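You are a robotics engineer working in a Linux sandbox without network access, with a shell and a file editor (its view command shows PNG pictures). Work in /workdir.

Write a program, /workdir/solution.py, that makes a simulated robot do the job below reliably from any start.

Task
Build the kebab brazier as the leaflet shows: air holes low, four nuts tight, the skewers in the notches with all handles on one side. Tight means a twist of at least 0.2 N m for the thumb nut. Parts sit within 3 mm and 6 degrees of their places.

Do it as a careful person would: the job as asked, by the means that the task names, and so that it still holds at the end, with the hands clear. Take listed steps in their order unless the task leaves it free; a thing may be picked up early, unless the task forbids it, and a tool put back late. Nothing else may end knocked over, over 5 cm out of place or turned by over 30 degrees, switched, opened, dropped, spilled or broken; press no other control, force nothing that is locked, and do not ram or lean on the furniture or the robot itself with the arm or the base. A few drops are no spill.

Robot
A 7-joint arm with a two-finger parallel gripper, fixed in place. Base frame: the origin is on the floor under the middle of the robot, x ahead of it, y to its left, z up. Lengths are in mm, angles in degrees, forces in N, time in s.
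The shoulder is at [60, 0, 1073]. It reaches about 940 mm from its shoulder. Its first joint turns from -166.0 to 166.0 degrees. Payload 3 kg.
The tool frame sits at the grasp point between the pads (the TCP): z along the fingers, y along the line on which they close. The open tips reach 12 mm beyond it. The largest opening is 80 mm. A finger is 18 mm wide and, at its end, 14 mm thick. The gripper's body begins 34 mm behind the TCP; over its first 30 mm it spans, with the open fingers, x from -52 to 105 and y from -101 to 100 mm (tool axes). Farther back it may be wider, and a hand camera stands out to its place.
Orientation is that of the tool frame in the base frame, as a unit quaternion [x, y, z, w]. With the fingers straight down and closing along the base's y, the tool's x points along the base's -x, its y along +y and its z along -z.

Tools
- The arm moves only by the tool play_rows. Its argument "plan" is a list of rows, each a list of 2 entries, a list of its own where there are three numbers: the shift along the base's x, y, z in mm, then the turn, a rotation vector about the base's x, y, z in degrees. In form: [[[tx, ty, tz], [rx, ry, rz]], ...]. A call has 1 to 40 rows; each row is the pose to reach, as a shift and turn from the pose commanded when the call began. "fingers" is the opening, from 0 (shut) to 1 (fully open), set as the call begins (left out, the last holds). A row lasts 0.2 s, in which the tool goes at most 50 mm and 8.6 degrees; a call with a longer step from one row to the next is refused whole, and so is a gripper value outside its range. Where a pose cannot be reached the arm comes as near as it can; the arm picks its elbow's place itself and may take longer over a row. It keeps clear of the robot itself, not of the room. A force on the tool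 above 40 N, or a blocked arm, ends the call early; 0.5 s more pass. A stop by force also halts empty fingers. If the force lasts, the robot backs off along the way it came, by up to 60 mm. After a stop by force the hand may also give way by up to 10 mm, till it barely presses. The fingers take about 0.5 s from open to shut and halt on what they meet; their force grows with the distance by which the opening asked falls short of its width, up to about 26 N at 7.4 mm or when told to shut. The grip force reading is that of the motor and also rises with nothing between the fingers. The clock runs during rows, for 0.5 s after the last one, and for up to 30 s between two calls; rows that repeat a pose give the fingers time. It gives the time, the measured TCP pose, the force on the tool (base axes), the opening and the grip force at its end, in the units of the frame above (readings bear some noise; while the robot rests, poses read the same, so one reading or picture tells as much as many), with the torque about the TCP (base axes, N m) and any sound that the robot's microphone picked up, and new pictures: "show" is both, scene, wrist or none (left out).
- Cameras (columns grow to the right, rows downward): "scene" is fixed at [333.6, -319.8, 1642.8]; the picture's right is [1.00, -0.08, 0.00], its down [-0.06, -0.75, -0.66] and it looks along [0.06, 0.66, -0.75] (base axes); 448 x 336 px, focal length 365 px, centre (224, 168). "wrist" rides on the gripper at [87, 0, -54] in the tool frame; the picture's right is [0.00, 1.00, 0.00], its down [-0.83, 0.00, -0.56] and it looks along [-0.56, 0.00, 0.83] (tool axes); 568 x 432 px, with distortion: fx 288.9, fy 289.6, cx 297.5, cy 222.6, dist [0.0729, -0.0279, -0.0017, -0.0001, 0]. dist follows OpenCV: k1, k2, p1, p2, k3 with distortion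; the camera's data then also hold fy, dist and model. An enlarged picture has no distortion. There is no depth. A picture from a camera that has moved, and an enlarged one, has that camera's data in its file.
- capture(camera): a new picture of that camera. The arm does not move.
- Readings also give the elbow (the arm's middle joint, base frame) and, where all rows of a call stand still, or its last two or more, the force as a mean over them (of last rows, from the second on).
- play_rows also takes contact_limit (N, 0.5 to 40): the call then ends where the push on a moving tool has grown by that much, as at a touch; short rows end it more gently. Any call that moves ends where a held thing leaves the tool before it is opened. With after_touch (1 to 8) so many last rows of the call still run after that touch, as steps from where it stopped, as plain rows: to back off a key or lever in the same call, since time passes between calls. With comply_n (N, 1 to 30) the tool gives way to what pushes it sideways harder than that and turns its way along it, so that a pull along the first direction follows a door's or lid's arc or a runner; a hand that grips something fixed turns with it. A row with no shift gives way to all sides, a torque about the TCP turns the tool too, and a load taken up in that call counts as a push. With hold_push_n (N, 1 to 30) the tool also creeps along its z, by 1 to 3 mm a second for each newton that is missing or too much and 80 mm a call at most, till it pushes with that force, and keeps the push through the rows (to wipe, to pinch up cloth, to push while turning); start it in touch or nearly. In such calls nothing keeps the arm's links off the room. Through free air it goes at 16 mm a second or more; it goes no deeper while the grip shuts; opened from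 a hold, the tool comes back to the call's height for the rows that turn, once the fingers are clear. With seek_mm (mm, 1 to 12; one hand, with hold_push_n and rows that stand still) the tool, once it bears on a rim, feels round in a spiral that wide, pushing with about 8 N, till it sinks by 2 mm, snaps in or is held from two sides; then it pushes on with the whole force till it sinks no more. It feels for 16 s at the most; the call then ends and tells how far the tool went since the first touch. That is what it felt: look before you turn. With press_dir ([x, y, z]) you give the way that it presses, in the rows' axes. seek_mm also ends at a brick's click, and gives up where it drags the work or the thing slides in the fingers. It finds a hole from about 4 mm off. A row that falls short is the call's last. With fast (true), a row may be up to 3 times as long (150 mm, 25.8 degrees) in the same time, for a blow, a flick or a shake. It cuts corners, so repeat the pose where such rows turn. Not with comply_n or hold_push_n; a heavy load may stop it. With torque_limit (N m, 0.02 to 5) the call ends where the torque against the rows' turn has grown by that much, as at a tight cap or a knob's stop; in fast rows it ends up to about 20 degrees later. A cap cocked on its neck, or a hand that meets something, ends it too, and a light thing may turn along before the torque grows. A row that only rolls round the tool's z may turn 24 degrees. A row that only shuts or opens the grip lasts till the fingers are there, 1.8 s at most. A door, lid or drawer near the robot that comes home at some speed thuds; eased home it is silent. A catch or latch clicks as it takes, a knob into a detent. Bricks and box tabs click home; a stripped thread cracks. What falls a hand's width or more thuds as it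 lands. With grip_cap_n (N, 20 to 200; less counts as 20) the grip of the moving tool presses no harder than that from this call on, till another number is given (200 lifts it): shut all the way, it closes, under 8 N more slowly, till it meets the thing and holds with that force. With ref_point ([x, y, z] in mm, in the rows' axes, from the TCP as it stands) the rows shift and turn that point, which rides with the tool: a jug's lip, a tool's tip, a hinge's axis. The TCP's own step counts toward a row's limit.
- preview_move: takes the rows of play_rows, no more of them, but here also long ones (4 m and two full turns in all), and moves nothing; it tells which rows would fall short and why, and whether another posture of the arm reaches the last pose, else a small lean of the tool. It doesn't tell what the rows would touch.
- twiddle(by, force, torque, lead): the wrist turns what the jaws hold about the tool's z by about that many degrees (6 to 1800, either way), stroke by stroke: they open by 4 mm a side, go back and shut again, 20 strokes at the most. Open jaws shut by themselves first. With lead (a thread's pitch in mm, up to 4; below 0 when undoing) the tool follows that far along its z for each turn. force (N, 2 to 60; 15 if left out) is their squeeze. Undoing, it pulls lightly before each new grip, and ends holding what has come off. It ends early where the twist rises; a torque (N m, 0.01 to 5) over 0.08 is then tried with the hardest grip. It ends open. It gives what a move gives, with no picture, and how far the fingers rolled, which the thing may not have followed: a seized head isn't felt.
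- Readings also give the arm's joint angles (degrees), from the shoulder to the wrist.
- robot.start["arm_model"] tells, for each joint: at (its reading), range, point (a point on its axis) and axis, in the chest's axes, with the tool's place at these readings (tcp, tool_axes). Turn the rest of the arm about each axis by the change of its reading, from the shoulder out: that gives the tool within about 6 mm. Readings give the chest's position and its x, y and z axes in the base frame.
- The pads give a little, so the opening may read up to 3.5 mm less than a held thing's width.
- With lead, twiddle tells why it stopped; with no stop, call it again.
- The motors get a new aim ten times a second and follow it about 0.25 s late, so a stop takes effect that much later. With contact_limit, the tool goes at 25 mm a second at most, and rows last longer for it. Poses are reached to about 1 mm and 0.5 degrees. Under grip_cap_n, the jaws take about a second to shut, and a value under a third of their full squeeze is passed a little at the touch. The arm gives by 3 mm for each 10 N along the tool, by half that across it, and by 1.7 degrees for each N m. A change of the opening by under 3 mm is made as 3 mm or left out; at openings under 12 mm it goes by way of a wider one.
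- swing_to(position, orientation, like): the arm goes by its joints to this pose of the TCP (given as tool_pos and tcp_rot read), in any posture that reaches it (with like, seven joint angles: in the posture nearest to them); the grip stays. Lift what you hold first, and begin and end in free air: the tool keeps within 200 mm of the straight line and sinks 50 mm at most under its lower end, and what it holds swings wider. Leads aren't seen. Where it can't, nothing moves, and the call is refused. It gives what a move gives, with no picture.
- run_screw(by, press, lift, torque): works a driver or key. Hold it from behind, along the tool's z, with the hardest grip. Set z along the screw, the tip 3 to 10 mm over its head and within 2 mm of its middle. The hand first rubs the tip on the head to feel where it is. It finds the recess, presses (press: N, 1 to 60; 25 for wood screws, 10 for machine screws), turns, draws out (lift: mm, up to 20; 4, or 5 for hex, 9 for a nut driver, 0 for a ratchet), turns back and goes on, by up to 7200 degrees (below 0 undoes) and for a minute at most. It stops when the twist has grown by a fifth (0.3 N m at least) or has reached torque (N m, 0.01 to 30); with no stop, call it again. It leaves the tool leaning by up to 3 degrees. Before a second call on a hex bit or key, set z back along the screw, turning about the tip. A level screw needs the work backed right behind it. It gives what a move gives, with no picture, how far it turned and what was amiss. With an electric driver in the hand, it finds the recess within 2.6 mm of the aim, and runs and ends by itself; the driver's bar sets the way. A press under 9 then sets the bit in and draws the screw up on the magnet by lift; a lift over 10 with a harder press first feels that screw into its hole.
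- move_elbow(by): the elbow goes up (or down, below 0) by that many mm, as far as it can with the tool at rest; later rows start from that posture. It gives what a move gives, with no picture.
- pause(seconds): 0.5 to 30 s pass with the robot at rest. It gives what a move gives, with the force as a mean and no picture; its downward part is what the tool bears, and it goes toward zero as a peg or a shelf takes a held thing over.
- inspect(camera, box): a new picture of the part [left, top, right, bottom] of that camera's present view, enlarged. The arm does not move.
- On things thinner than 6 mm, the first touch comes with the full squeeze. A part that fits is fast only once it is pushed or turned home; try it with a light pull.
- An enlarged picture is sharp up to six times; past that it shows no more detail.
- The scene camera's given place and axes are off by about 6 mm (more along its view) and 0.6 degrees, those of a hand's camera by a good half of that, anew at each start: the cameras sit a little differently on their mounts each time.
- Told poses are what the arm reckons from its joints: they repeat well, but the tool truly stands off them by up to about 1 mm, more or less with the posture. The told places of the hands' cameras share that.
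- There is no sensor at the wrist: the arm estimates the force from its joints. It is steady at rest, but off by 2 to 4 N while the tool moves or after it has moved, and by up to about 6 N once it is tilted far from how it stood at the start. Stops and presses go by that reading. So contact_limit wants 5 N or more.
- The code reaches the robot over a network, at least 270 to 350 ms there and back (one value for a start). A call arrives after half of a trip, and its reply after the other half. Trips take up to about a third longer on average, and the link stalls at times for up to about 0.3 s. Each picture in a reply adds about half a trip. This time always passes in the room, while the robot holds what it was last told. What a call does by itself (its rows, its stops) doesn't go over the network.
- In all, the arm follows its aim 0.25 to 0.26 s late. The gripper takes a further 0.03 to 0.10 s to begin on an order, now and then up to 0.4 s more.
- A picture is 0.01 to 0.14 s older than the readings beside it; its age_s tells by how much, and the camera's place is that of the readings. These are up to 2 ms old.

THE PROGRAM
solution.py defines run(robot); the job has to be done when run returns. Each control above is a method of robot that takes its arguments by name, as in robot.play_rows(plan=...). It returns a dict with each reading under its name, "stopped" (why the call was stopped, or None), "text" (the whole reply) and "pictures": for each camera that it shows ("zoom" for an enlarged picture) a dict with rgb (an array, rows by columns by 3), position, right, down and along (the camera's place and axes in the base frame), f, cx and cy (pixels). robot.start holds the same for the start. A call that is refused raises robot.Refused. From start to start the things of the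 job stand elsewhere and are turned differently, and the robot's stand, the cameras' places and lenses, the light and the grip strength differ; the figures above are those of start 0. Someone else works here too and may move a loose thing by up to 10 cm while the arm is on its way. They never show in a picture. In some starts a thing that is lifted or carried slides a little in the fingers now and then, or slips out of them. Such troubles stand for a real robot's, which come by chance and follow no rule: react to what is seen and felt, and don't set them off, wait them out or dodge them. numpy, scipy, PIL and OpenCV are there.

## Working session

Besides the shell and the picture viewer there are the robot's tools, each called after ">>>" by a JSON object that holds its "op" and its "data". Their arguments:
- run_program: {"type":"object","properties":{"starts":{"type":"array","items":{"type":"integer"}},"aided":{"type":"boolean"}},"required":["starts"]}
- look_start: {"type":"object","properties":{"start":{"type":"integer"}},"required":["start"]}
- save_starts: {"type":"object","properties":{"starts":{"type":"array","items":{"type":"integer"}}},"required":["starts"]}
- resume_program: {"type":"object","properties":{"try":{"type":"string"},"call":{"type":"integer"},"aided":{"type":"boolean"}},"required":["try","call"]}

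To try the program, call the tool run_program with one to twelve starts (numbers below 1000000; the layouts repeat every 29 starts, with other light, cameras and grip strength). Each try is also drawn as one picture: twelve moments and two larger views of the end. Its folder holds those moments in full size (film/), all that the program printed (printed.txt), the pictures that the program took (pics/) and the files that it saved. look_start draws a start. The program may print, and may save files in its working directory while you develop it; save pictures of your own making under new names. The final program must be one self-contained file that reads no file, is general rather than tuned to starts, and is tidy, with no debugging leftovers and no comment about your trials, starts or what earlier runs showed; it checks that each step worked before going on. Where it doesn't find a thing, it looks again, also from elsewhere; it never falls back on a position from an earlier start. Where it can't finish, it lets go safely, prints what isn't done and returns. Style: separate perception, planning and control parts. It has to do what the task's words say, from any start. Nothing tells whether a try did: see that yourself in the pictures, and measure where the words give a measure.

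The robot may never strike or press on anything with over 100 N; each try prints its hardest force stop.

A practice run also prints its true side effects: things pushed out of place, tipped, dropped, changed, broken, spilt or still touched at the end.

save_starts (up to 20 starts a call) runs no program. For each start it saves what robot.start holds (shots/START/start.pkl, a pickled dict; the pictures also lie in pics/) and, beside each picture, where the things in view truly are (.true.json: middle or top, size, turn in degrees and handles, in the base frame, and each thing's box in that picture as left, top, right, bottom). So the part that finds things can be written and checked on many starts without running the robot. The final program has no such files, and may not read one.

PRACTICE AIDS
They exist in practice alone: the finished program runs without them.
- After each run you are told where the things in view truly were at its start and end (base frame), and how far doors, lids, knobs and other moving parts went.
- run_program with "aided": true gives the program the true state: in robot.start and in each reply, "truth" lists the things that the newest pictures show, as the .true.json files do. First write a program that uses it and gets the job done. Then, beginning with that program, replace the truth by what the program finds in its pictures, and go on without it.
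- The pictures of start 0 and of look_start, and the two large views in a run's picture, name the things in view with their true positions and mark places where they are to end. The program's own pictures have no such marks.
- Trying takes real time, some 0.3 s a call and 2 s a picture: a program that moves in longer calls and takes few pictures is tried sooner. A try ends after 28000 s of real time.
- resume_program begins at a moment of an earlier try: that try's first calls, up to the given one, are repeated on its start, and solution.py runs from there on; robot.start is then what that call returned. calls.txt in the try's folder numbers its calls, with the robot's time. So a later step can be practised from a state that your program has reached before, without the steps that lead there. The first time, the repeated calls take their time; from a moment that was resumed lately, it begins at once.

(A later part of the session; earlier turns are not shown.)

```bash
cd /workdir; cat src/30_camera.py src/35_search.py src/40_calibration.py
```

```text
# ----------------------------------------------------------------------------
# Perception: pictures, and the fit of a known shape to its outline in them
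# ----------------------------------------------------------------------------

class View:
    """A straightened, balanced picture with its camera's pose and what of the hand is in the way."""

    def __init__(self, picture, correction=np.eye(4), balance=np.ones(3), hand=NOTHING):
        self.focal = np.array([picture["f"], picture.get("fy", picture["f"])], float)
        self.centre = np.array([picture["cx"], picture["cy"]], float) - 0.5
        self.size = np.array(picture["rgb"].shape[1::-1])
        self.matrix = np.r_[np.c_[np.diag(self.focal), self.centre], [UP]]
        columns, rows = cv2.initUndistortRectifyMap(self.matrix, np.array(picture.get("dist", np.zeros(5)), float),
                                                    None, self.matrix, tuple(self.size), cv2.CV_32FC1)
        straight = cv2.remap(picture["rgb"], columns, rows, cv2.INTER_CUBIC, borderMode=cv2.BORDER_REPLICATE)
        self.rgb = straight.astype(np.float32) * np.float32(balance)
        self.valid = (columns > 1) & (columns < self.size[0] - 2) & (rows > 1) & (rows < self.size[1] - 2)
        left, _, right = np.linalg.svd(np.array([picture["right"], picture["down"], picture["along"]], float).T)
        self.told = pose(picture["position"], left @ right)
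        self.pose = self.told @ correction
        self.hand = hand
        self.cues = {}

    @property
    def position(self):
        return self.pose[:3, 3]

    def cue(self, measure):
        if measure not in self.cues:
            self.cues[measure] = measure(cv2.GaussianBlur(self.rgb, (0, 0), 0.7)).astype(np.float32)
        return self.cues[measure]

    def pixels(self, local):
        return local[..., :2] / np.maximum(local[..., 2:], 1e-3) * self.focal + self.centre

    def project(self, points):
        return self.pixels(transform(inverse(self.pose), points))

    def rays(self, pixels):
        """Directions in the camera's frame, 1 deep."""
        return np.c_[(np.reshape(pixels, (-1, 2)) - self.centre) / self.focal, np.ones(np.size(pixels) // 2)]

    def at_height(self, pixels, height):
        rays = self.rays(pixels) @ self.pose[:3, :3].T
        return self.position + rays * ((height - self.position[2]) / np.minimum(rays[:, 2], -1e-3))[:, None]

    def pixel_size(self, point):
        return float(np.linalg.norm(point - self.position) / self.focal[0])

    def mask(self, solid):
        """The pixels that a solid covers."""
        image = np.zeros(self.rgb.shape[:2], np.uint8)
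        for corners in map(rim, solid.at(inverse(self.pose)).corners()):
            if corners is not None:
                cv2.fillConvexPoly(image, np.round(np.clip(self.pixels(corners), -3e4, 3e4)).astype(np.int32), 1)
        return image

    def clear(self):
        """1 where the picture shows the room, 0 where it shows the hand or nothing."""
        if "clear" not in self.cues:
            blocked = cv2.dilate(self.mask(self.hand), np.ones((5, 5), np.uint8)) > 0
            self.cues["clear"] = (self.valid & ~blocked).astype(np.float32)
        return self.cues["clear"]


def sample(image, pixels):
    """Interpolated values at pixels; 0 outside of the picture."""
    pixels = np.atleast_2d(np.float32(np.clip(pixels, -100, 1e4)))
    if not pixels.size:
        return np.zeros(pixels.shape[:-1] + image.shape[2:])
    values = cv2.remap(image, pixels.reshape(len(pixels), -1, 2), None, cv2.INTER_LINEAR)
    return values.reshape(pixels.shape[:-1] + image.shape[2:])


def rim(piece, near=8.0):
    """The corners, in order, of the outline of a convex piece that is given in a camera's frame."""
    ahead, behind = piece[piece[:, 2] >= near], piece[piece[:, 2] < near]
    if len(ahead) and len(behind):
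        share = (ahead[:, None, 2:] - near) / (ahead[:, None, 2:] - behind[None, :, 2:])
        ahead = np.vstack([ahead, (ahead[:, None] * (1 - share) + behind[None] * share).reshape(-1, 3)])
    if len(ahead) < 3:
        return None
    order = cv2.convexHull((1000 * ahead[:, :2] / ahead[:, 2:]).astype(np.float32), returnPoints=False)[:, 0]
    return ahead[order] if len(order) > 2 else None


def outline(view, shape, frame, others=NOTHING, spacing=4.0):
    """Points of a shape's visible outline (in its own frame), their pixels and outward normals."""
    to_camera = inverse(view.pose) @ frame
    rims = [corners for corners in map(rim, placed(to_camera, shape)) if corners is not None]
    flats = [view.pixels(corners) for corners in rims]
    sides = [np.roll(flat, -1, 0) - flat for flat in flats]
    outwards = [unit(np.c_[side[:, 1], -side[:, 0]]) for side in sides]
    points, normals, owners = [np.zeros((0, 3))], [np.zeros((0, 2))], [np.zeros(0)]
    for index, (corners, side) in enumerate(zip(rims, sides)):
        run = np.r_[0, np.cumsum(np.linalg.norm(side, axis=1))]
        marks = np.arange(min(spacing, run[-1]) / 2, run[-1], spacing)
        first = np.clip(np.searchsorted(run, marks) - 1, 0, None)
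        start, end = corners[first], np.roll(corners, -1, 0)[first]
        share = ((marks - run[first]) / np.diff(run)[first])[:, None]
        share = share / end[:, 2:] / (share / end[:, 2:] + (1 - share) / start[:, 2:])
        points.append(start + (end - start) * share)
        normals.append(outwards[index][first])
        owners.append(np.full(len(marks), index))
    points, normals, owners = map(np.concatenate, (points, normals, owners))
    pixels = view.pixels(points)
    keep = sample(view.clear(), pixels[:, None] + normals[:, None] * [[-3], [3]]).min(1, initial=1) > 0.99
    for index, (flat, outward) in enumerate(zip(flats, outwards)):
        keep &= (owners == index) | np.any((pixels + 2.5 * normals) @ outward.T > np.sum(flat * outward, 1), axis=1)
    keep[keep] = ~others.hides(view.position, transform(view.pose, points[keep]), 1.0)
    return transform(inverse(to_camera), points[keep]), pixels[keep], normals[keep]


def find_edges(view, colour, pixels, normals, reach):
    """How far along each normal the colour ends, in pixels; NaN where no edge shows."""
    if not len(pixels):
        return np.zeros(0)
    steps = np.arange(-np.ceil(reach) - 4, np.ceil(reach) + 4.1, 0.5)
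    lines = pixels[:, None] + normals[:, None] * steps[None, :, None]
    if colour is MIRROR:
        slopes = gaussian_filter1d(sample(view.cue(logarithm), lines), 2.0, axis=1, order=1)
        drop = 7.0 * np.linalg.norm(slopes + 1.5 * (slopes - slopes.mean(2, keepdims=True)), axis=2)
    else:
        drop = -6.5 * gaussian_filter1d(sample(view.cue(colour.contrast), lines), 2.0, axis=1, order=1)
    usable = minimum_filter1d(sample(view.clear(), lines), 9, axis=1) > 0.99
    peaks = usable & (np.abs(steps) <= reach) & (drop >= np.roll(drop, 1, 1)) & (drop >= np.roll(drop, -1, 1))
    merit = np.where(peaks, drop, 0) * (1 - 0.4 * np.abs(steps) / reach)
    best = np.clip(merit.argmax(1), 8, len(steps) - 9)
    rows = np.arange(len(best))[:, None]
    found = merit.max(1) > 0.12

    # Colour ratios are not linear in the blur, so the edge itself is placed by plain intensity.
    window = sample(view.rgb, lines)[rows, best[:, None] + np.arange(-8, 9)]
    contrast = unit(window[:, 2:5].mean(1) - window[:, 12:15].mean(1))
    slope = -gaussian_filter1d(np.einsum("nsc,nc->ns", window, contrast), 1.4, axis=1, order=1)
    peak = slope[:, 5:12].argmax(1) + 5
    before, at, after = slope[rows, peak[:, None] + np.arange(-1, 2)].T
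    fraction = np.clip(0.5 * (before - after) / np.minimum(before - 2 * at + after, -1e-6), -1, 1)
    return np.where(found, steps[best] + 0.5 * (peak - 8 + fraction), np.nan)


Edges = namedtuple("Edges", "points pixels normals")


class Fit(namedtuple("Fit", "pose count tried")):
    """A pose, with the number of outline points that agree with it and of those that should show."""

    @property
    def support(self):
        return self.count / max(self.tried, 1)


def match_outline(view, features, frame, reach, others=NOTHING):
    """The edges near the expected outlines, and the number of outline points that were tried."""
    matches, tried = [], 0
    for feature in features:
        points, pixels, normals = outline(view, feature.shape, frame, others)
        offsets = find_edges(view, feature.colour, pixels, normals, reach)
        good = np.isfinite(offsets)
        matches.append((points[good], (pixels + normals * offsets[:, None])[good], normals[good]))
        tried += len(points)
    return Edges(*map(np.vstack, zip(*matches))), tried


def edge_errors(view, to_camera, edges):
    return np.sum((view.pixels(transform(to_camera, edges.points)) - edges.pixels) * edges.normals, axis=1)


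def robust_solve(errors, start, spread, scale, rounds=4):
    """Gauss-Newton with outliers weighted down and a prior of that spread about zero."""
    values = np.array(start, float)
    prior = 1.0 / np.asarray(spread, float) ** 2
    error = errors(values)
    jacobian = np.stack([(errors(values + 0.01 * axis) - error) / 0.01 for axis in np.eye(len(values))], 1)
    for _ in range(rounds):
        weighted = jacobian.T / (1 + (error / scale) ** 2) ** 2 / max(scale, 1.0) ** 2
        values -= np.linalg.solve(weighted @ jacobian + np.diag(prior), weighted @ error + prior * values)
        error = errors(values)
    return values


def fit_pose(views, features, guess, spread, search, pivot=np.eye(4), others=NOTHING):
    """Refine a thing's pose from its outlines.

    spread is the expected error of the guess along and about the axes of pivot (a frame on the
    thing), 0 where it is exact. search is how far off, in mm, the outline may lie at first.
    """
    spread = np.asarray(spread, float)
    free = spread > 0

    def moved(values):
        step = np.zeros(6)
        step[free] = values
        return guess @ pivot @ nudge(step) @ inverse(pivot)

    def errors(values):
        frame = moved(values)
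        return np.concatenate([edge_errors(view, camera @ frame, edges)
                               for view, camera, (edges, _) in zip(views, cameras, matches)])

    cameras = [inverse(view.pose) for view in views]
    grains = [view.pixel_size(transform(guess, pivot[:3, 3])) for view in views]
    finest = min(grains, default=1.0)
    values = np.zeros(free.sum())
    for reach in np.geomspace(max(search / finest, 3.0), 2.5, 2 + int(np.log2(1 + search / finest))):
        matches = [match_outline(view, features, moved(values), max(reach * finest / grain, 2.5), others)
                   for view, grain in zip(views, grains)]
        tried = sum(count for _, count in matches)
        if sum(len(edges.points) for edges, _ in matches) < 6:
            return Fit(guess, 0, tried)
        values = robust_solve(errors, values, spread[free], max(0.55 * reach, 0.8))
    return Fit(moved(values), int(np.sum(np.abs(errors(values)) < max(1.2, 0.25 / finest))), tried)
# ----------------------------------------------------------------------------
# Perception: finding things by the colours that several pictures agree on
# ----------------------------------------------------------------------------

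def spread_out(points, count):
    """Some of the points, as far from each other as may be."""
    chosen = [int(np.linalg.norm(points - points.mean(0), axis=1).argmin())]
    gaps = np.full(len(points), np.inf)
    while len(chosen) < min(count, len(points)):
        gaps = np.minimum(gaps, np.linalg.norm(points - points[chosen[-1]], axis=1))
        chosen.append(int(gaps.argmax()))
    return points[chosen]


def probe_points(patch, margin=7.0, count=30):
    """Points within a coloured solid and points just beside it, as seen from above."""
    within = patch.grown(-3).skin(4.0)
    skin = patch.skin(3.0)
    around = (skin[:, None] + margin * np.array([heading(way) for way in range(0, 360, 45)])).reshape(-1, 3)
    beside = around[cKDTree(skin[:, :2]).query(around[:, :2])[0] > margin - 1]
    return spread_out(within, count), spread_out(beside, count)


class ColourSpace:
    """How much each point over the table looks like a colour, as a mean over the pictures that show it."""

    STOREY = 4.0

    def __init__(self, views, centre, reach, height=104.0, cell=2.5):
        self.views = views
        self.origin = np.array(centre, float) - (reach, reach, 0)
        self.step = np.array([cell, cell, self.STOREY])
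        self.shape = np.array([2 * reach / cell + 1, 2 * reach / cell + 1, height / self.STOREY + 1]).astype(int)
        self.volumes = {}
        self.coverage = self.gather([view.clear() for view in views], 20.0)

    def gather(self, images, gain, divisor=None):
        volume = np.zeros(self.shape[::-1], np.uint8)
        for storey in range(self.shape[2]):
            plane = np.c_[np.diag(self.step)[:, :2], self.origin + UP * storey * self.STOREY]
            total = np.zeros(self.shape[1::-1], np.float32)
            for view, image in zip(self.views, images):
                mapping = view.matrix @ inverse(view.pose)[:3] @ np.vstack([plane, UP])
                total += cv2.warpPerspective(image, mapping, tuple(self.shape[:2]),
                                             flags=cv2.INTER_LINEAR | cv2.WARP_INVERSE_MAP)
            volume[storey] = np.clip(total * gain / (1 if divisor is None else np.maximum(divisor[storey], 10)), 0, 255)
        return volume

    def volume(self, colour):
        if colour not in self.volumes:
            images = [view.cue(colour.likeness) * view.clear() for view in self.views]
            self.volumes[colour] = self.gather(images, 255 * 20.0, self.coverage)
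        return self.volumes[colour]

    def cells(self, points):
        cells = np.clip(np.rint((points - self.origin) / self.step).astype(int), 0, self.shape - 1)
        return (cells[..., 2] * self.shape[1] + cells[..., 1]) * self.shape[0] + cells[..., 0]

    def search(self, patches, stance, folds, least=0.25):
        """Poses of a stance that put the patches on their colours, with their scores, the best first."""
        solids = [patch.solid.at(stance) for patch in patches]
        probes = [probe_points(solid, 3 * self.step[0]) for solid in solids]
        anchor = probes[0][0][0]
        storey = int(np.clip(round(anchor[2] / self.STOREY), 0, self.shape[2] - 1))
        rows, columns = np.nonzero(self.volume(patches[0].colour)[storey] > 100)
        chosen = (rows + columns) % 2 == 0 if len(rows) > 3000 else slice(None)
        seeds = np.c_[columns, rows, 0 * rows][chosen] * self.step + self.origin
        to_anchor = shift(-anchor[0], -anchor[1])
        radius = np.linalg.norm((probes[0][1] - anchor)[:, :2], axis=1).max()
        yaws = np.arange(0, 360 / folds, np.degrees(1.6 * self.step[0] / radius))
        middle = self.origin + self.step * (self.shape // 2) * (1, 1, 0)
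        starts = self.cells(seeds)[:, None] - self.cells(middle)
        scores = np.zeros((len(yaws), len(seeds)))
        for (index, yaw), (patch, sides) in product(enumerate(yaws), zip(patches, probes)):
            for sign, points in zip((1, -1), sides):
                cells = starts + self.cells(transform(level_pose(*middle, yaw) @ to_anchor, points))
                scores[index] += sign * self.volume(patch.colour).take(cells, mode="clip").mean(1)
        best, turns, found = scores.max(0) / 255 / len(patches), yaws[scores.argmax(0)], []
        while len(best) and best.max() > least and len(found) < 25:
            index = best.argmax()
            frame = level_pose(*seeds[index], turns[index]) @ to_anchor
            found.append((float(best[index]), frame @ stance))
            best[solids[0].at(frame).grown(6).contains(seeds + UP * anchor[2])] = 0
            best[index] = 0
        return found
# ----------------------------------------------------------------------------
# Perception: where the hand's camera truly sits
# ----------------------------------------------------------------------------

Shot = namedtuple("Shot", "picture tool opening")


def table_balance(pictures, centre):
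    """Gains that make the table round a point neutral and about 1 bright."""
    around = box(spaced(-250, 250, 8), spaced(-200, 200, 8), [0]) @ turn(z=bearing(centre) + 90)[:3, :3].T + centre
    colours = np.vstack([sample(view.rgb, view.project(around)) for view in map(View, pictures)])
    colours = colours[colours.min(1) > 0]
    brightness = colours.mean(1)
    return 1.1 / np.median(colours[brightness >= np.median(brightness)], axis=0)


def pad_view(shots, balance):
    """The pads on a light ground, merged from many pictures, with the camera shifted so that they fit."""
    picture, tool, opening = shots[0]
    merged = np.percentile([shot.picture["rgb"] for shot in shots], 85, axis=0).astype(np.float32)
    view = View(dict(picture, rgb=merged), balance=balance)
    brightness = view.rgb.mean(2)
    expected = [view.mask(Solid(frame, half).at(tool))
                for frame, half in zip(pad_solid(opening).frames, pad_solid(opening).halves)]
    seen = []
    for mask in expected:
        window = cv2.dilate(mask, np.ones((91, 91), np.uint8)) > 0
        dark = window & (brightness < np.percentile(brightness[window], (8, 40)).mean())
        _, labels, sizes, _ = cv2.connectedComponentsWithStats(dark.astype(np.uint8))
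        if len(sizes) < 2:
            raise Setback("the pads do not show")
        seen.append(labels == 1 + sizes[1:, cv2.CC_STAT_AREA].argmax())

    def midpoint(masks):
        rays = view.rays([np.argwhere(mask).mean(0)[::-1] for mask in masks])
        return rays.mean(0) * (opening + 9) / abs(rays[1, 0] - rays[0, 0])

    view.pose = view.told @ pose(midpoint(expected) - midpoint(seen))
    view.hand = Solid.of((both(10), both(opening / 2 + 2), (-5, 13))).at(tool)
    return view


def calibrate(views, pads, shot, base):
    """The correction of the camera's told pose and the base's pose, from the outlines of base and pads."""
    first = inverse(pads.told) @ pads.pose
    half = shot.opening / 2
    outer = [np.vstack([box([9], (half, half + 9.09), (-4.68, 10.04)), box([-9], (half, half + 8.1), [-4.68])])]
    pad_features = [Feature([piece * (1, side, 1) for piece in outer for side in (-1, 1)], BLACK)]
    spread = np.r_[[3, 3, 3, 0.5, 0.5, 0.5], [10, 10, 10, 5], [0.5, 0.5, 0.5, 0.06, 0.06, 0.06] * len(views)]

    def unpack(values):
        correction = first @ nudge(values[:6])
        cameras = [view.told @ nudge(own) @ correction for view, own in zip(views, values[10:].reshape(-1, 6))]
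        frame = base @ level_pose(*values[6:10])
        return correction, cameras + [pads.told @ correction], [frame] * len(views) + [shot.tool]

    def errors(values):
        return np.concatenate([edge_errors(view, inverse(camera) @ frame, edges)
                               for view, edges, camera, frame in zip(everything, matches, *unpack(values)[1:])])

    everything = views + [pads]
    values = np.zeros(len(spread))
    for reach in (10, 6, 3, 2.5):
        matches = []
        for view, camera, frame in zip(everything, *unpack(values)[1:]):
            view.pose = camera
            matches.append(match_outline(view, pad_features if view is pads else BASE.features, frame, reach)[0])
        values = robust_solve(errors, values, spread, max(0.55 * reach, 0.8))
    correction, cameras, frames = unpack(values)
    for view, camera in zip(everything, cameras):
        view.pose = camera
    if np.median(np.abs(errors(values))) > 0.6:
        raise Setback("the pictures of the base do not agree")
    return correction, frames[0]
```

```bash
cd /workdir; cat src/45_scene.py src/47_tracking.py
```

```text
# ----------------------------------------------------------------------------
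# Perception: what stands where on the table
# ----------------------------------------------------------------------------

STOCK = {BASE: 1, GRATE: 1, RAIL: 2, RACK: 1, REST: 1, POST: 4, NUT: 4, LEAFLET: 1, SKEWER: 5}
TABLE_HEIGHTS = (640.0, 860.0)


def nearest_views(views, point, count=5):
    showing = [view for view in views if sample(view.clear(), view.project(point)).item() > 0.5]
    return sorted(showing, key=lambda view: np.linalg.norm(view.position - point))[:count]


def likeness(views, colour, points):
    """How much some points look like a colour, as a mean over the pictures that show them."""
    shown, alike = np.sum([(sample(view.clear(), view.project(points)).sum(),
                            sample(view.cue(colour.likeness) * view.clear(), view.project(points)).sum())
                           for view in views], axis=0)
    return alike / max(shown, 1e-6)


def break_in_edge(views, frame):
    """How much the gleaming edge along a frame's x fades at the origin, as between two plates."""
    gap, flanks = (transform(frame, box(xs, (-1, 0, 1), [0])) for xs in (spaced(-8, 8, 4), (-40, -32, -24, 24, 32, 40)))
    return likeness(views, GLEAM, flanks) - likeness(views, GLEAM, gap)


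def work_centre(picture):
    """Roughly where the job lies, from the red and brass things in the scene camera's picture."""
    rgb = picture["rgb"].reshape(-1, 3).astype(float)
    view = View(picture, balance=1 / np.median(rgb, axis=0))
    pixels = np.argwhere((view.cue(RED.likeness) > 0.5) | (view.cue(BRASS.likeness) > 0.5))[:, ::-1]
    points = view.at_height(pixels, np.mean(TABLE_HEIGHTS) + 20)
    points = points[np.abs(np.linalg.norm(points[:, :2], axis=1) - 650) < 350]
    if len(points) < 10:
        return None
    crowd = cKDTree(points).query_ball_point(points, 300)
    return np.median(points[max(crowd, key=len)], axis=0)


def find_base(views, centre):
    """The base's pose, which also tells the table's height."""
    found = []
    for height in spaced(*TABLE_HEIGHTS, 20):
        space = ColourSpace(views, (*centre[:2], height), 550, 24, cell=5.0)
        found += space.search(BASE.patches, np.eye(4), BASE.folds, least=0.5)[:1]
    for _, guess in sorted(found, key=lambda entry: -entry[0])[:3]:
        fit = fit_pose(nearest_views(views, guess[:3, 3]), BASE.features, guess, (15, 15, 20, 0, 0, 5), 20)
        if fit.support > 0.3:
            return fit.pose
    return None


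class Scene:
    """The things that have been found, and the ground: the part of the table that they span."""

    def __init__(self, base):
        self.table = base[2, 3]
        self.base = Thing(BASE, base)
        self.things = [self.base]
        self.ground = np.zeros((0, 2), np.float32)

    def supposing(self, gone=(), added=()):
        """The scene as it would be after a change."""
        scene = copy(self)
        scene.things = [thing for thing in self.things if thing not in gone] + list(added)
        return scene

    def of_kind(self, *kinds):
        return [thing for thing in self.things if thing.kind in kinds]

    def solid(self, *without):
        return Solid.union([thing.solid for thing in self.things if thing not in without])

    def loose(self, *kinds):
        return [thing for thing in self.of_kind(*kinds) if thing.carrier is not self.base]

    def is_over_base(self, thing):
        return bool(np.all(np.abs(transform(inverse(self.base.pose), thing.centre)[:2]) < BASE.size[:2] / 2))

    def riders(self, carrier):
        return [thing for thing in self.things if thing.carrier is carrier]

    def move(self, thing, frame):
        for rider in self.riders(thing):
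            rider.pose = frame @ inverse(thing.pose) @ rider.pose
        thing.pose = frame

    def missing(self):
        return [kind for kind, count in STOCK.items() if len(self.of_kind(kind)) < count]

    def review(self, views, place):
        """Check the things round a place, and seek those that are gone."""
        for thing in self.of_kind(*STEPS):
            if thing.solid.gap(np.reshape(place, (3, 1))) < 130:
                fit = track_standing(self, thing, nearest_views(views, thing.centre), 5)
                if fit.tried > 40 and fit.support < 0.4:
                    self.things.remove(thing)
                elif thing.carrier is not self.base:
                    thing.pose = fit.pose
        self.take_stock(views)
        rack = self.of_kind(RACK)[0]
        for kind, slot in RACK_LOAD:
            plate = Thing(kind, rack.pose @ slot, rack)
            if len(self.of_kind(kind)) < 2 and not self.solid(rack).grown(8).contains(plate.centre).any():
                fit = track_standing(self, plate, nearest_views(views, plate.centre), 8)
                if fit.support > 0.55:
                    self.things.append(Thing(kind, fit.pose, rack))

    def take_stock(self, views):
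        """Find the things that are still missing."""
        space = ColourSpace(views, self.base.pose[:3, 3], 750)
        for kind in self.missing():
            for thing in self.discover(kind, space, STOCK[kind] - len(self.of_kind(kind))):
                if kind is RACK:
                    self.things += [Thing(plate, thing.pose @ place, thing) for plate, place in RACK_LOAD]
        feet = np.vstack([thing.skin for thing in self.things])
        self.ground = cv2.convexHull(np.float32(np.vstack([self.ground, feet[feet[:, 2] < self.table + 12, :2]])))[:, 0]

    def discover(self, kind, space, count):
        guesses = [guess for stance in kind.stances for guess in space.search(kind.patches, stance, kind.folds)]
        found = []
        for _, guess in sorted(guesses, key=lambda entry: -entry[0]):
            if len(found) < count and not self.is_taken(kind, guess):
                fit = self.examine(kind, guess, space.views)
                if fit.support > 0.4 and not self.is_taken(kind, fit.pose):
                    found.append(Thing(kind, fit.pose))
                    self.things.append(found[-1])
        return found

    def is_taken(self, kind, frame):
        """Whether a known thing stands where this one is thought to show its colour."""
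        patch = kind.patches[0]
        points = transform(frame, patch.solid.skin(10.0))
        alike = [thing for thing in self.things if thing.kind.patches[0].colour is patch.colour]
        taken = self.solid().grown(1) + Solid.union(thing.solid.grown((2, 2, 30)) for thing in alike)
        return taken.contains(points).mean() > 0.3

    def laid(self, frame, stance):
        """A stance on the table, at a pose's place and heading."""
        return level_pose(*frame[:2, 3], self.table, yaw_of(frame)) @ shift(*-stance[:2, 3]) @ stance

    def examine(self, kind, guess, views):
        """The best fit of a thing near a rough guess."""
        middle = pose(kind.patches[0].solid.frames[:, :3, 3].mean(0))
        views = nearest_views(views, transform(guess, middle[:3, 3]))
        others = self.solid()

        def fit(features, start, spread, search):
            return fit_pose(views, features, start, spread, search, middle, others)

        if kind is SKEWER:
            guess = fit(kind.features[:1], guess, (8, 5, 8, 0, 8, 8), 7).pose
            ways = [guess @ middle @ turn(z=way) @ inverse(middle) for way in (0, 180)]
            resting = [fit(kind.features, self.laid(way @ middle, stance @ middle) @ inverse(middle), (4, 3, 0, 0, 0, 3), 6)
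                       for way in ways for stance in kind.stances[:2]]
            free = [fit(kind.features, way @ middle @ turn(y=dip) @ inverse(middle), (3, 2, 3, 0, 6, 3), 6)
                    for way in ways for dip in (-5, 0, 5)]
            fits = resting + [each._replace(count=0.9 * each.count) for each in free
                              if lowest(kind.solid.at(each.pose)) > self.table - 5
                              and all(distance(each.pose, other.pose) > 7 or angle(each.pose, other.pose) > 3.5
                                      for other in resting)]
        elif kind is RACK:
            edges, faces = ([piece for plate, place in RACK_LOAD for piece in placed(place, plate.details[index].shape)]
                            for index in (0, 1))
            features = [Feature(edges, STEEL), Feature(faces + kind.features[0].shape, WOOD)]
            rough = max((fit(features, guess @ shift(along), (10, 3, 0, 0, 0, 2), 6) for along in (-16, -8, 0, 8, 16)),
                        key=lambda each: each.count).pose
            guess = max(kind.twins(rough), key=lambda twin: break_in_edge(views, twin @ shift(0, -SLOT_PITCH, 65)))
            fits = [fit(features, guess, (3, 3, 0, 0, 0, 1), 3)]
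        elif kind is NUT:
            fits = [fit(kind.features, guess @ shift(3 * x, 3 * y), (5, 5, 0, 0, 0, 0), 4) for x, y in CORNERS]
        elif kind is POST:
            fits = [fit(kind.features, guess @ turn(z=yaw), (5, 5, 0, 0, 0, 20), 5) for yaw in (0, 30, 60)]
        elif kind is LEAFLET:
            fits = [fit(kind.features, guess, (15, 15, 0, 0, 0, 4), 15)]
        else:
            fits = [fit(kind.features, guess @ shift(along), (7, 7, 0, 0, 0, 4), 7) for along in (0, -10, 10, -20, 20)]
        return max(fits, key=lambda each: each.count)
# ----------------------------------------------------------------------------
# Perception: following a known thing from close by
# ----------------------------------------------------------------------------

def track_standing(scene, thing, views, search, held=NOTHING):
    """The fit of a thing that should still be about where it was."""
    kind = thing.kind
    features = kind.details if scene.is_over_base(thing) else kind.features
    spread = (search, search, 0, 0, 0, {POST: 8.0, NUT: 0.0}.get(kind, 1.5))
    pivot, others = inverse(thing.pose) @ pose(thing.centre), (scene.solid(thing) + held).grown(-0.5)
    fits = [fit_pose(views, features, thing.pose, spread, search, pivot, others)]
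    for way in range(0, 360, 90) if fits[0].support < 0.7 else ():
        start = pose(0.8 * search * heading(yaw_of(thing.pose) + way)) @ thing.pose
        fits.append(fit_pose(views, features, start, spread, search / 2, pivot, others))
    return max(fits, key=lambda fit: fit.count * (1.15 if fit is fits[0] else 1))


def track_base(scene, view, held):
    """The base as it shows from the arm's present posture."""
    return fit_pose([view], BASE.features, scene.base.pose, (1, 1, 0, 0, 0, 0.3), 3,
                    others=scene.solid(scene.base) + held)


def track_slots(scene, place, view, held):
    """A plate's place, moved to where its two posts truly stand."""
    posts = sorted(scene.of_kind(POST), key=lambda post: distance(post.pose, place))[:2]
    ends, seen = [], []
    for post in posts:
        ends.append(place @ shift(transform(inverse(place), post.centre)[0]))
        fit = track_standing(scene, post, [view], 2, held)
        trust = fit.count / (fit.count + 8) * (fit.support > 0.5 and distance(fit.pose, ends[-1]) < 4)
        seen.append(blend(ends[-1], fit.pose, trust)[:3, 3])
    skew = bearing(seen[1] - seen[0]) - bearing((ends[1] - ends[0])[:3, 3])
    return level_pose(*np.mean(seen, axis=0), yaw_of(place) + skew)


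def track_held(scene, thing, view, tool):
    """The fit of a thing between the pads, where it may have slid and swung."""
    pivot = inverse(thing.pose) @ tool
    spread = (1.0, 0.4, 0 if thing.kind in PLATES else 0.5, 0.3, 1.0, 0.3)
    others = scene.solid()

    def merit(fit):
        moved = inverse(tool) @ fit.pose @ pivot
        return fit.support - 0.005 * (distance(moved, np.eye(4)) + angle(moved, np.eye(4)))

    starts = [tool @ shift(x, 0, z) @ turn(y=swing) @ inverse(pivot)
              for x, z in ((0, 0), (2, 0), (-2, 0), (4, 0), (-4, 0), (0, 2.5)) for swing in (0, 2.5, -2.5, 5, -5)]
    return max((fit_pose([view], thing.kind.details, start, spread, 1.5, pivot, others) for start in starts), key=merit)
```

```bash
cd /workdir; cat src/50_kinematics.py src/55_grips.py src/60_planner.py
```

```text
# ----------------------------------------------------------------------------
# Planning: the arm's kinematics
# ----------------------------------------------------------------------------

class Kinematics:
    """Forward and inverse kinematics, with the elbow kept up unless the wrist needs it aside."""

    STRETCH_MARGIN = 4.0
    JOINT_MARGIN = np.array([10.0, 8.0, 10.0, 6.0, 10.0, 8.0, 8.0])
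    SWIVELS = (0, 30, -30, 60, -60)

    def __init__(self, start):
        model = start["arm_model"]
        chest = pose(start["chest position"], np.array(start["chest axes"], float).T)
        self.rest = np.array(model["at"], float)
        self.limits = np.array(model["range"], float)
        self.points = transform(chest, model["point"])
        self.axes = unit(np.array(model["axis"], float) @ chest[:3, :3].T)
        self.tool = chest @ pose(model["tcp"], Rotation.from_matrix(np.array(model["tool_axes"]).T).as_matrix())
        self.shoulder = self.points[1]
        self.span = np.linalg.norm(self.points[3] - self.points[1]) + np.linalg.norm(self.points[5] - self.points[3])
        wrist = transform(inverse(self.tool), self.points[5])
        self.wrist_back, self.wrist_aside = -wrist[2], np.hypot(wrist[0], wrist[1])

    def chain(self, joints):
        """The tool's pose and each joint's point and axis."""
        frame, points, axes = np.eye(4), [], []
        for point, axis, change in zip(self.points, self.axes, joints - self.rest):
            points.append(frame[:3, :3] @ point + frame[:3, 3])
            axes.append(frame[:3, :3] @ axis)
            link = turn(*(axis * change))
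            link[:3, 3] = point - link[:3, :3] @ point
            frame = frame @ link
        return frame @ self.tool, np.array(points), np.array(axes)

    def forward(self, joints):
        return self.chain(joints)[0]

    def way(self, start, end, step):
        """The tool's poses as the joints go evenly from one posture to another, by at most step degrees."""
        return [self.forward(start + share * (end - start))
                for share in spaced(0, 1, step / max(np.abs(end - start).max(), step))]

    def slack(self, tool):
        """How many mm of the arm's length are to spare at a pose."""
        shoulder = transform(inverse(tool), self.shoulder)
        aside = np.hypot(shoulder[0], shoulder[1]) - self.wrist_aside
        return self.span - self.STRETCH_MARGIN - np.hypot(aside, shoulder[2] + self.wrist_back)

    def azimuth(self, point):
        return bearing(point - self.shoulder)

    def radius(self, point):
        return float(np.linalg.norm((point - self.shoulder)[:2]))

    def leeway(self, joints):
        """How many degrees each joint may still turn."""
        return np.minimum(joints - self.limits[:, 0], self.limits[:, 1] - joints)

    def solve(self, tool):
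        """Joint angles for a pose, or None if it is out of reach or too near a joint's end."""
        if self.slack(tool) < 0:
            return None
        azimuth = self.azimuth(transform(tool, (0, 0, -self.wrist_back)))
        plain = np.array([azimuth, 25.0, 0.0, 105.0, 0.0, 55.0, azimuth - bearing(np.cross(UP, tool[:3, 1])) + 180])
        for swivel in self.SWIVELS:
            joints = self.converge(tool, plain, swivel)
            if joints is None or np.all(self.leeway(joints) > self.JOINT_MARGIN):
                return joints
            plain = plain if swivel else joints
        return None

    def converge(self, tool, joints, swivel):
        for _ in range(40):
            frame, points, axes = self.chain(joints)
            error = np.r_[tool[:3, 3] - frame[:3, 3], 5 * rotation_between(frame, tool), swivel - joints[2]]
            if np.linalg.norm(error) < 0.3:
                middle = self.limits[6].mean()
                return np.r_[joints[:6], middle + wrap(joints[6] - middle)]
            jacobian = np.vstack([np.radians(np.cross(axes, frame[:3, 3] - points)).T, 5 * axes.T, np.eye(7)[2]])
            step = np.linalg.solve(jacobian.T @ jacobian + 0.002 * np.eye(7), jacobian.T @ error)
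            joints = joints + step * min(1.0, 25 / np.abs(step).max())
        return None
# ----------------------------------------------------------------------------
# Planning: the leaflet's steps, and the ways to take each thing
# ----------------------------------------------------------------------------

POST_TOP = FLOOR + WALL
SKEWER_OFFSET = 23.5
SEATS = {POST: [shift(ROD_X * x, ROD_Y * y, FLOOR) for x, y in CORNERS],
         LONG_PLATE: [shift(0, y, FLOOR) for y in both(ROD_Y)],
         SHORT_PLATE: [level_pose(x, 0, FLOOR, 90) for x in both(ROD_X)],
         GRATE: [shift(0, 0, FLOOR)],
         RAIL: [shift(0, y, POST_TOP) for y in both(ROD_Y)],
         NUT: [shift(ROD_X * x, ROD_Y * y, POST_TOP + 6) for x, y in CORNERS],
         SKEWER: [level_pose(NOTCH_PITCH * notch, -SKEWER_OFFSET, POST_TOP + 9, 90) for notch in range(-2, 3)]}
STEPS = list(SEATS)

Grip = namedtuple("Grip", "tool width cost exact")
PITCHES = (0, 6, -6, 13, -13, 21, -21, 32, 45)
FINE_PITCHES = (*PITCHES, 17, -17, 26, -26, 38)


def grips(width, spots, pitches=PITCHES, rolls=(0,), yaws=(0,), exact=True):
    """Grips in a thing's own frame: at each spot (x, height of the fingertips, cost) with each lean of the tool.

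    Only an exact grip serves to put the thing in its seat; the others serve to set it aside.
    """
    found = []
    for (x, tips, cost), pitch, roll, yaw in product(spots, pitches, rolls, yaws):
        tool = downward((x, 0, 0), yaw, pitch, roll)
        rise = tips - transform(tool, box(both(9), [0], [12]))[:, 2].min()
        found.append(Grip(shift(z=rise) @ tool, width, cost + abs(pitch) / 5 + abs(roll) / 2, exact))
    return found


GRIPS = {POST: grips(22, [(0, 42, 0), (0, 45, 4)], FINE_PITCHES)
         + grips(22, [(0, 48, 12)], FINE_PITCHES, exact=False)
         + grips(31, [(0, 42, 14), (0, 46, 18)], FINE_PITCHES, yaws=(22, -22, 45), exact=False),
         LONG_PLATE: grips(3, [(27, 42, 0), (36, 42, 3)], PITCHES[:7]),
         SHORT_PLATE: grips(3, [(0, 44, 0)], PITCHES[:7]),
         GRATE: grips(8, [(0, 35, 0)]),
         RAIL: grips(6, [(0, 8, 0)]),
         NUT: grips(26, [(0, 14, 0)], [0]) + grips(26, [(0, 14, 0)], FINE_PITCHES[1:], exact=False),
         SKEWER: grips(16, [(-70, -6, 0), (-90, -6, 5), (-105, -6, 10)], PITCHES, (0, 10, -10, 20, -20), (0, 180))
         + grips(5, [(5, -6, 10), (-35, -5, 13), (45, -6, 13), (5, -4.5, 14), (45, -3.2, 20)], PITCHES, (0,), (0, 180))}
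TOW_GRIPS = grips(3, [(0, 26, 0)], [0]) + grips(3, [(0, 38, 2), (30, 38, 8)], PITCHES[:5])
# ----------------------------------------------------------------------------
# Planning: which thing to take, how, and by what way
# ----------------------------------------------------------------------------

Hold = namedtuple("Hold", "frame tool opening cost")
Plan = namedtuple("Plan", "thing grip pick place carrier cost")


class Obstacles:
    """The table and the things on it."""

    HORIZON = 15.0

    def __init__(self, scene, *without):
        self.clouds = [np.ascontiguousarray(thing.skin.T) for thing in scene.things if thing not in without]
        self.lows = np.array([cloud.min(1) for cloud in self.clouds]) - self.HORIZON
        self.highs = np.array([cloud.max(1) for cloud in self.clouds]) + self.HORIZON
        self.table = scene.table

    def gap(self, solid, with_table=True):
        corners = np.vstack(solid.corners())
        low, high = corners.min(0), corners.max(0)
        gaps = [self.HORIZON, low[2] - self.table if with_table else np.inf]
        for index in np.flatnonzero(np.all((self.lows < high) & (self.highs > low), axis=1)):
            cloud = self.clouds[index]
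            near = np.all((cloud > low[:, None] - self.HORIZON) & (cloud < high[:, None] + self.HORIZON), axis=0)
            gaps.append(solid.gap(cloud[:, near]))
        return min(gaps)


class Planner:
    CRUISE = 135.0
    HANDLING = 6.0
    AWKWARD = 20.0
    TOW_LIMIT = 40.0
    PICK_SLACKS = (20.0, 15.0, 10.0)
    RELEASE_SLACKS = (13.0, 9.0)

    def __init__(self, kinematics, scene):
        self.kinematics = kinematics
        self.scene = scene

    def aloft(self, tool, load=NOTHING, height=CRUISE):
        """The pose straight over another in which hand and load clear all that stands on the table."""
        solid = (HAND_BODY + finger_solid(40) + load).at(tool)
        return shift(z=self.scene.table + height - lowest(solid)) @ tool

    def strain(self, tool):
        """How near a pose takes the arm to its limits; None if beyond them."""
        joints = self.kinematics.solve(tool)
        if joints is None:
            return None
        return (3 * ramp(self.kinematics.leeway(joints), 3 * Kinematics.JOINT_MARGIN, 0).sum() + abs(joints[2]) / 15
                + 5 * ramp(self.kinematics.slack(tool), 15, 0))

    def try_hold(self, kind, frame, grip, obstacles, slacks):
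        """The hand on a thing that lies at a pose, if it gets there from above."""
        tool = frame @ grip.tool
        above = self.aloft(tool, kind.solid.at(inverse(grip.tool)))
        if min(self.kinematics.slack(tool), self.kinematics.slack(above)) < 0:
            return None
        way = [tool, shift(z=25) @ tool]
        body = min(obstacles.gap(HAND_BODY.at(each)) for each in way + [above])
        if body < 3:
            return None
        gaps = {slack: obstacles.gap(Solid.union(finger_solid(grip.width + slack).at(each) for each in way))
                for slack in slacks}
        slack = max(slacks, key=lambda each: min(gaps[each], each / 2) + each / 100)
        if gaps[slack] < 0.5:
            return None
        strains = [self.strain(tool), self.strain(above)]
        if None in strains:
            return None
        cost = max(strains) + 12 * ramp(body, 11, 3) ** 2 + 12 * ramp(gaps[slack], 4.5, 0.5) ** 2
        return Hold(frame, tool, grip.width + slack, cost)

    def hold(self, kind, frame, grip, obstacles, slacks, leans=(0,)):
        """The best hold on any of a thing's twins; a plate may lean a little in its slot."""
        best = None
        for lean, twin in product(leans, kind.twins(frame)):
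            if best is None or best.cost > max(abs(lean), 0.5):
                hold = self.try_hold(kind, twin @ turn(x=lean), grip, obstacles, slacks)
                if hold is not None and (best is None or hold.cost + abs(lean) < best.cost):
                    best = hold._replace(cost=hold.cost + abs(lean))
        return best

    def pick(self, thing, grip, obstacles):
        leans = (0, 2.5, -2.5, 5, -5) if thing.carrier is not None and thing.carrier.kind is RACK else (0,)
        return self.hold(thing.kind, thing.pose, grip, obstacles, self.PICK_SLACKS, leans)

    def direct(self, thing):
        """The best way to take a thing straight to a free seat, or None."""
        around, rest, best = Obstacles(self.scene), Obstacles(self.scene, thing), None
        seats = self.free_seats(thing.kind, [other for other in self.scene.loose(thing.kind) if other is not thing])
        for grip in sorted(GRIPS[thing.kind], key=lambda each: each.cost):
            if best is not None and grip.cost + 2 >= best.cost:
                break
            pick = self.pick(thing, grip, around) if grip.exact else None
            for rank, seat in enumerate(seats if pick else ()):
                cost = grip.cost + pick.cost + 5 * rank
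                if best is None or cost < best.cost:
                    place = self.hold(thing.kind, seat, grip, rest, self.RELEASE_SLACKS)
                    if place is not None and (best is None or cost + place.cost < best.cost):
                        best = Plan(thing, grip, pick, place, self.scene.base, cost + place.cost)
        return best

    def free_seats(self, kind, waiting=()):
        """The seats that are still empty, those farthest from the waiting things first."""
        seated = [thing.pose for thing in self.scene.of_kind(kind) if thing.carrier is self.scene.base]
        seats = [self.scene.base.pose @ seat for seat in SEATS[kind]]
        return sorted((seat for seat in seats if all(distance(seat, taken) > 15 for taken in seated)),
                      key=lambda seat: -min((distance(seat, thing.pose) for thing in waiting), default=0))

    def next_plan(self, kind):
        """What to put in next: an easy thing, and one near the base before the work is in its way."""
        plans = [plan for plan in map(self.direct, self.scene.loose(kind)) if plan is not None]
        return min(plans, default=None, key=lambda plan: plan.cost + 50 * self.is_covered(plan.thing)
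                   + distance(plan.thing.pose, self.scene.base.pose) / 25)

    def next_move(self, kind):
        """The next thing to do toward a step, or None if the arm can get at none of its things."""
        begun = len(self.free_seats(kind)) < len(SEATS[kind])
        return ((None if begun else self.clearing(kind) or self.towing(kind)) or self.next_plan(kind)
                or next(filter(None, map(self.aside, self.scene.loose(kind))), None) or self.towing(kind))

    def supposing(self, gone=(), added=()):
        return Planner(self.kinematics, self.scene.supposing(gone, added))

    def after(self, plan):
        return self.supposing([plan.thing], [Thing(plan.thing.kind, plan.place.frame, plan.carrier)])

    def at_step(self, kind):
        """A planner for the time when the steps before one are done."""
        earlier = STEPS[:STEPS.index(kind)]
        return self.supposing(self.scene.loose(*earlier), [Thing(each, seat, self.scene.base) for each in earlier
                                                           for seat in self.free_seats(each)])

    def outlook(self, thing):
        """What it will cost to take a thing straight to its seat, as the last of its step."""
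        others = [other for other in self.scene.loose(thing.kind) if other is not thing]
        seated = [Thing(thing.kind, seat, self.scene.base) for seat in self.free_seats(thing.kind, [thing])[:len(others)]]
        plan = self.at_step(thing.kind).supposing(others, seated).direct(thing)
        return np.inf if plan is None else plan.cost

    def prospect(self, thing):
        """The same, with a halt on the way if need be."""
        cost = self.outlook(thing)
        plan = self.aside(thing) if cost == np.inf and thing.carrier is None else None
        return cost if plan is None else plan.cost + self.HANDLING

    def clearing(self, step):
        """A way to set aside a thing that the work of a step would hem in, or None."""
        later = STEPS[STEPS.index(step) + 1:]
        for thing in self.scene.loose(*later):
            if thing.carrier is None and self.scene.base.solid.gap(thing.skin.T) < 130:
                cost = self.outlook(thing)
                now = self.aside(thing) if cost > self.AWKWARD else None
                if now is not None and now.cost + self.HANDLING < cost:
                    then = self.at_step(later[0]).aside(thing)
                    if then is None or then.cost > now.cost + 4:
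                        return now
        return None

    def berths(self, thing, stance, count=14):
        """Some free places on the table, the roomiest first."""
        cell, ground = 4.0, self.scene.ground
        origin = ground.min(0) - 10 * cell
        inside = np.zeros(((ground.max(0) - origin) / cell + 10).astype(int)[::-1], np.uint8)
        cv2.fillConvexPoly(inside, np.int32((ground - origin) / cell), 1)
        free = np.ones_like(inside)
        taken = np.int32((np.hstack(Obstacles(self.scene, thing).clouds)[:2].T - origin) / cell)
        taken = taken[np.all((taken >= 0) & (taken < inside.shape[::-1]), axis=1)]
        free[taken[:, 1], taken[:, 0]] = 0
        room = cv2.distanceTransform(free, cv2.DIST_L2, 3) * cell * inside
        spots = np.argwhere(room[::3, ::3] > 15)[:, ::-1] * 3 * cell + origin
        spots = np.c_[spots, np.full(len(spots), self.scene.table)]
        away = np.linalg.norm((spots - self.scene.base.centre)[:, :2], axis=1)
        radii = np.linalg.norm((spots - self.kinematics.shoulder)[:, :2], axis=1)
        appeal = 40 * ramp(away, 120, 240) - np.maximum(np.abs(radii - 590) - 110, 0)
        stance = shift(*-transform(stance, thing.kind.middle)[:2]) @ stance
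        footprint = spread_out(transform(stance, thing.kind.skin), 30)
        yaws = np.arange(0, 360 / min(thing.kind.folds, 4) if tilt_of(stance) < 1 else 360, 22.5)
        rooms = np.array([sample(room, (spots[:, None] + transform(turn(z=yaw), footprint) - np.r_[origin, 0])[..., :2]
                                 / cell).min(1) for yaw in yaws])
        merit = np.where(rooms > 14, np.minimum(rooms, 60) + appeal, -np.inf)
        for _ in range(count):
            way, spot = np.unravel_index(merit.argmax(), merit.shape)
            if np.isinf(merit[way, spot]):
                return
            yield level_pose(*spots[spot], yaws[way]) @ stance
            merit[np.ix_(np.abs(wrap(yaws - yaws[way])) < 50, np.linalg.norm(spots - spots[spot], axis=1) < 50)] = -np.inf

    def aside(self, thing):
        """A way to set a thing down where it can be taken from when its step comes, or None."""
        around, rest, best = Obstacles(self.scene), Obstacles(self.scene, thing), None
        picks = [(grip, self.pick(thing, grip, around)) for grip in GRIPS[thing.kind]]
        picks = sorted(((grip, pick) for grip, pick in picks if pick), key=lambda entry: entry[0].cost + entry[1].cost)
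        for berth in self.berths(thing, thing.kind.stances[0]) if picks else ():
            for grip, pick in picks[:12]:
                place = self.hold(thing.kind, berth, grip, rest, self.RELEASE_SLACKS)
                if place is not None:
                    parked = Thing(thing.kind, place.frame)
                    cost = grip.cost + pick.cost + place.cost + self.supposing([thing], [parked]).outlook(parked)
                    if cost < (np.inf if best is None else best.cost):
                        best = Plan(thing, grip, pick, place, None, cost)
                    break
            if best is not None and best.cost < picks[0][0].cost + picks[0][1].cost + 6:
                break
        return best

    def towing(self, step):
        """A way to draw the rack nearer by one of its plates, if it stands too far or in the way; or None."""
        rack = self.scene.of_kind(RACK)[0]
        plates = self.scene.riders(rack)
        wanted = [thing for thing in self.scene.loose(step)
                  if rack.solid.gap(thing.skin.T) < 100 and self.prospect(thing) > (25 if thing in plates else 60)]
        if not wanted:
            return None
        limit = self.TOW_LIMIT - distance(rack.pose, rack.home)
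        inward = -rack.pose[:3, 1] * np.sign(rack.pose[:3, 1] @ (rack.centre - self.kinematics.shoulder))
        around, rest = Obstacles(self.scene), Obstacles(self.scene, rack, *plates)
        firm = Obstacles(self.scene, rack, *plates, *self.scene.loose(GRATE, RAIL))
        picks = [(plate, grip, self.pick(plate, grip, around)) for plate, grip in product(plates, TOW_GRIPS)]
        plans = []
        for length in np.arange(10, limit + 1, 5):
            pull = pose(inward * length)
            if firm.gap(rack.solid.at(pull), with_table=False) < 3:
                break
            moved = Thing(RACK, pull @ rack.pose)
            riders = {plate: Thing(plate.kind, pull @ plate.pose, moved) for plate in plates}
            planner = self.supposing([rack, *plates], [moved, *riders.values()])
            onward = max(planner.prospect(riders.get(thing, thing)) for thing in wanted)
            onward += length / 5 + 8 * (rest.gap(rack.solid.at(pull), with_table=False) < 3)
            for plate, grip, pick in picks if onward < np.inf else ():
                place = pick and self.try_hold(plate.kind, pull @ pick.frame, grip, rest, self.RELEASE_SLACKS)
                if place:
                    lever = abs((plate.centre - rack.centre) @ rack.pose[:3, 0])
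                    plans.append(Plan(plate, grip, pick, place, rack, grip.cost + pick.cost + onward + lever / 3))
        return min(plans, default=None, key=lambda plan: plan.cost)

    def is_covered(self, thing):
        """Whether another thing lies over it."""
        over = Solid.union(thing.solid.grown(-2).at(shift(z=height)) for height in (12, 24, 36))
        return any(over.contains(other.skin).any() for other in self.scene.things
                   if other is not thing and other.kind not in (BASE, RACK, REST, LEAFLET)
                   and np.linalg.norm(other.centre - thing.centre) < 250)

    def route(self, joints, goal, load, opening):
        """The stops of a way through free air."""
        hand, obstacles = HAND_BODY + finger_solid(opening) + load, Obstacles(self.scene)
        start = self.kinematics.forward(joints)
        needed = min(10.0, obstacles.gap(hand.at(start)) - 2, obstacles.gap(hand.at(goal)) - 2)

        def is_free(stops):
            postures = [joints] + [self.kinematics.solve(stop) for stop in stops]
            if any(posture is None for posture in postures):
                return False
            return all(obstacles.gap(hand.at(tool)) >= needed for first, second in zip(postures, postures[1:])
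                       for tool in self.kinematics.way(first, second, 5))

        def drawn_in(tool, rise):
            inward = max(self.kinematics.radius(tool[:3, 3]) - 580, 0) * heading(self.kinematics.azimuth(tool[:3, 3]))
            return pose(rise * UP - inward) @ tool

        for stops in ([goal], [drawn_in(goal, 40), goal], [drawn_in(start, 40), goal],
                      *[[drawn_in(start, rise), drawn_in(goal, rise), goal] for rise in (40, 110, 190)]):
            if is_free(stops):
                return stops
        raise Setback("there is no free way for the arm")
```

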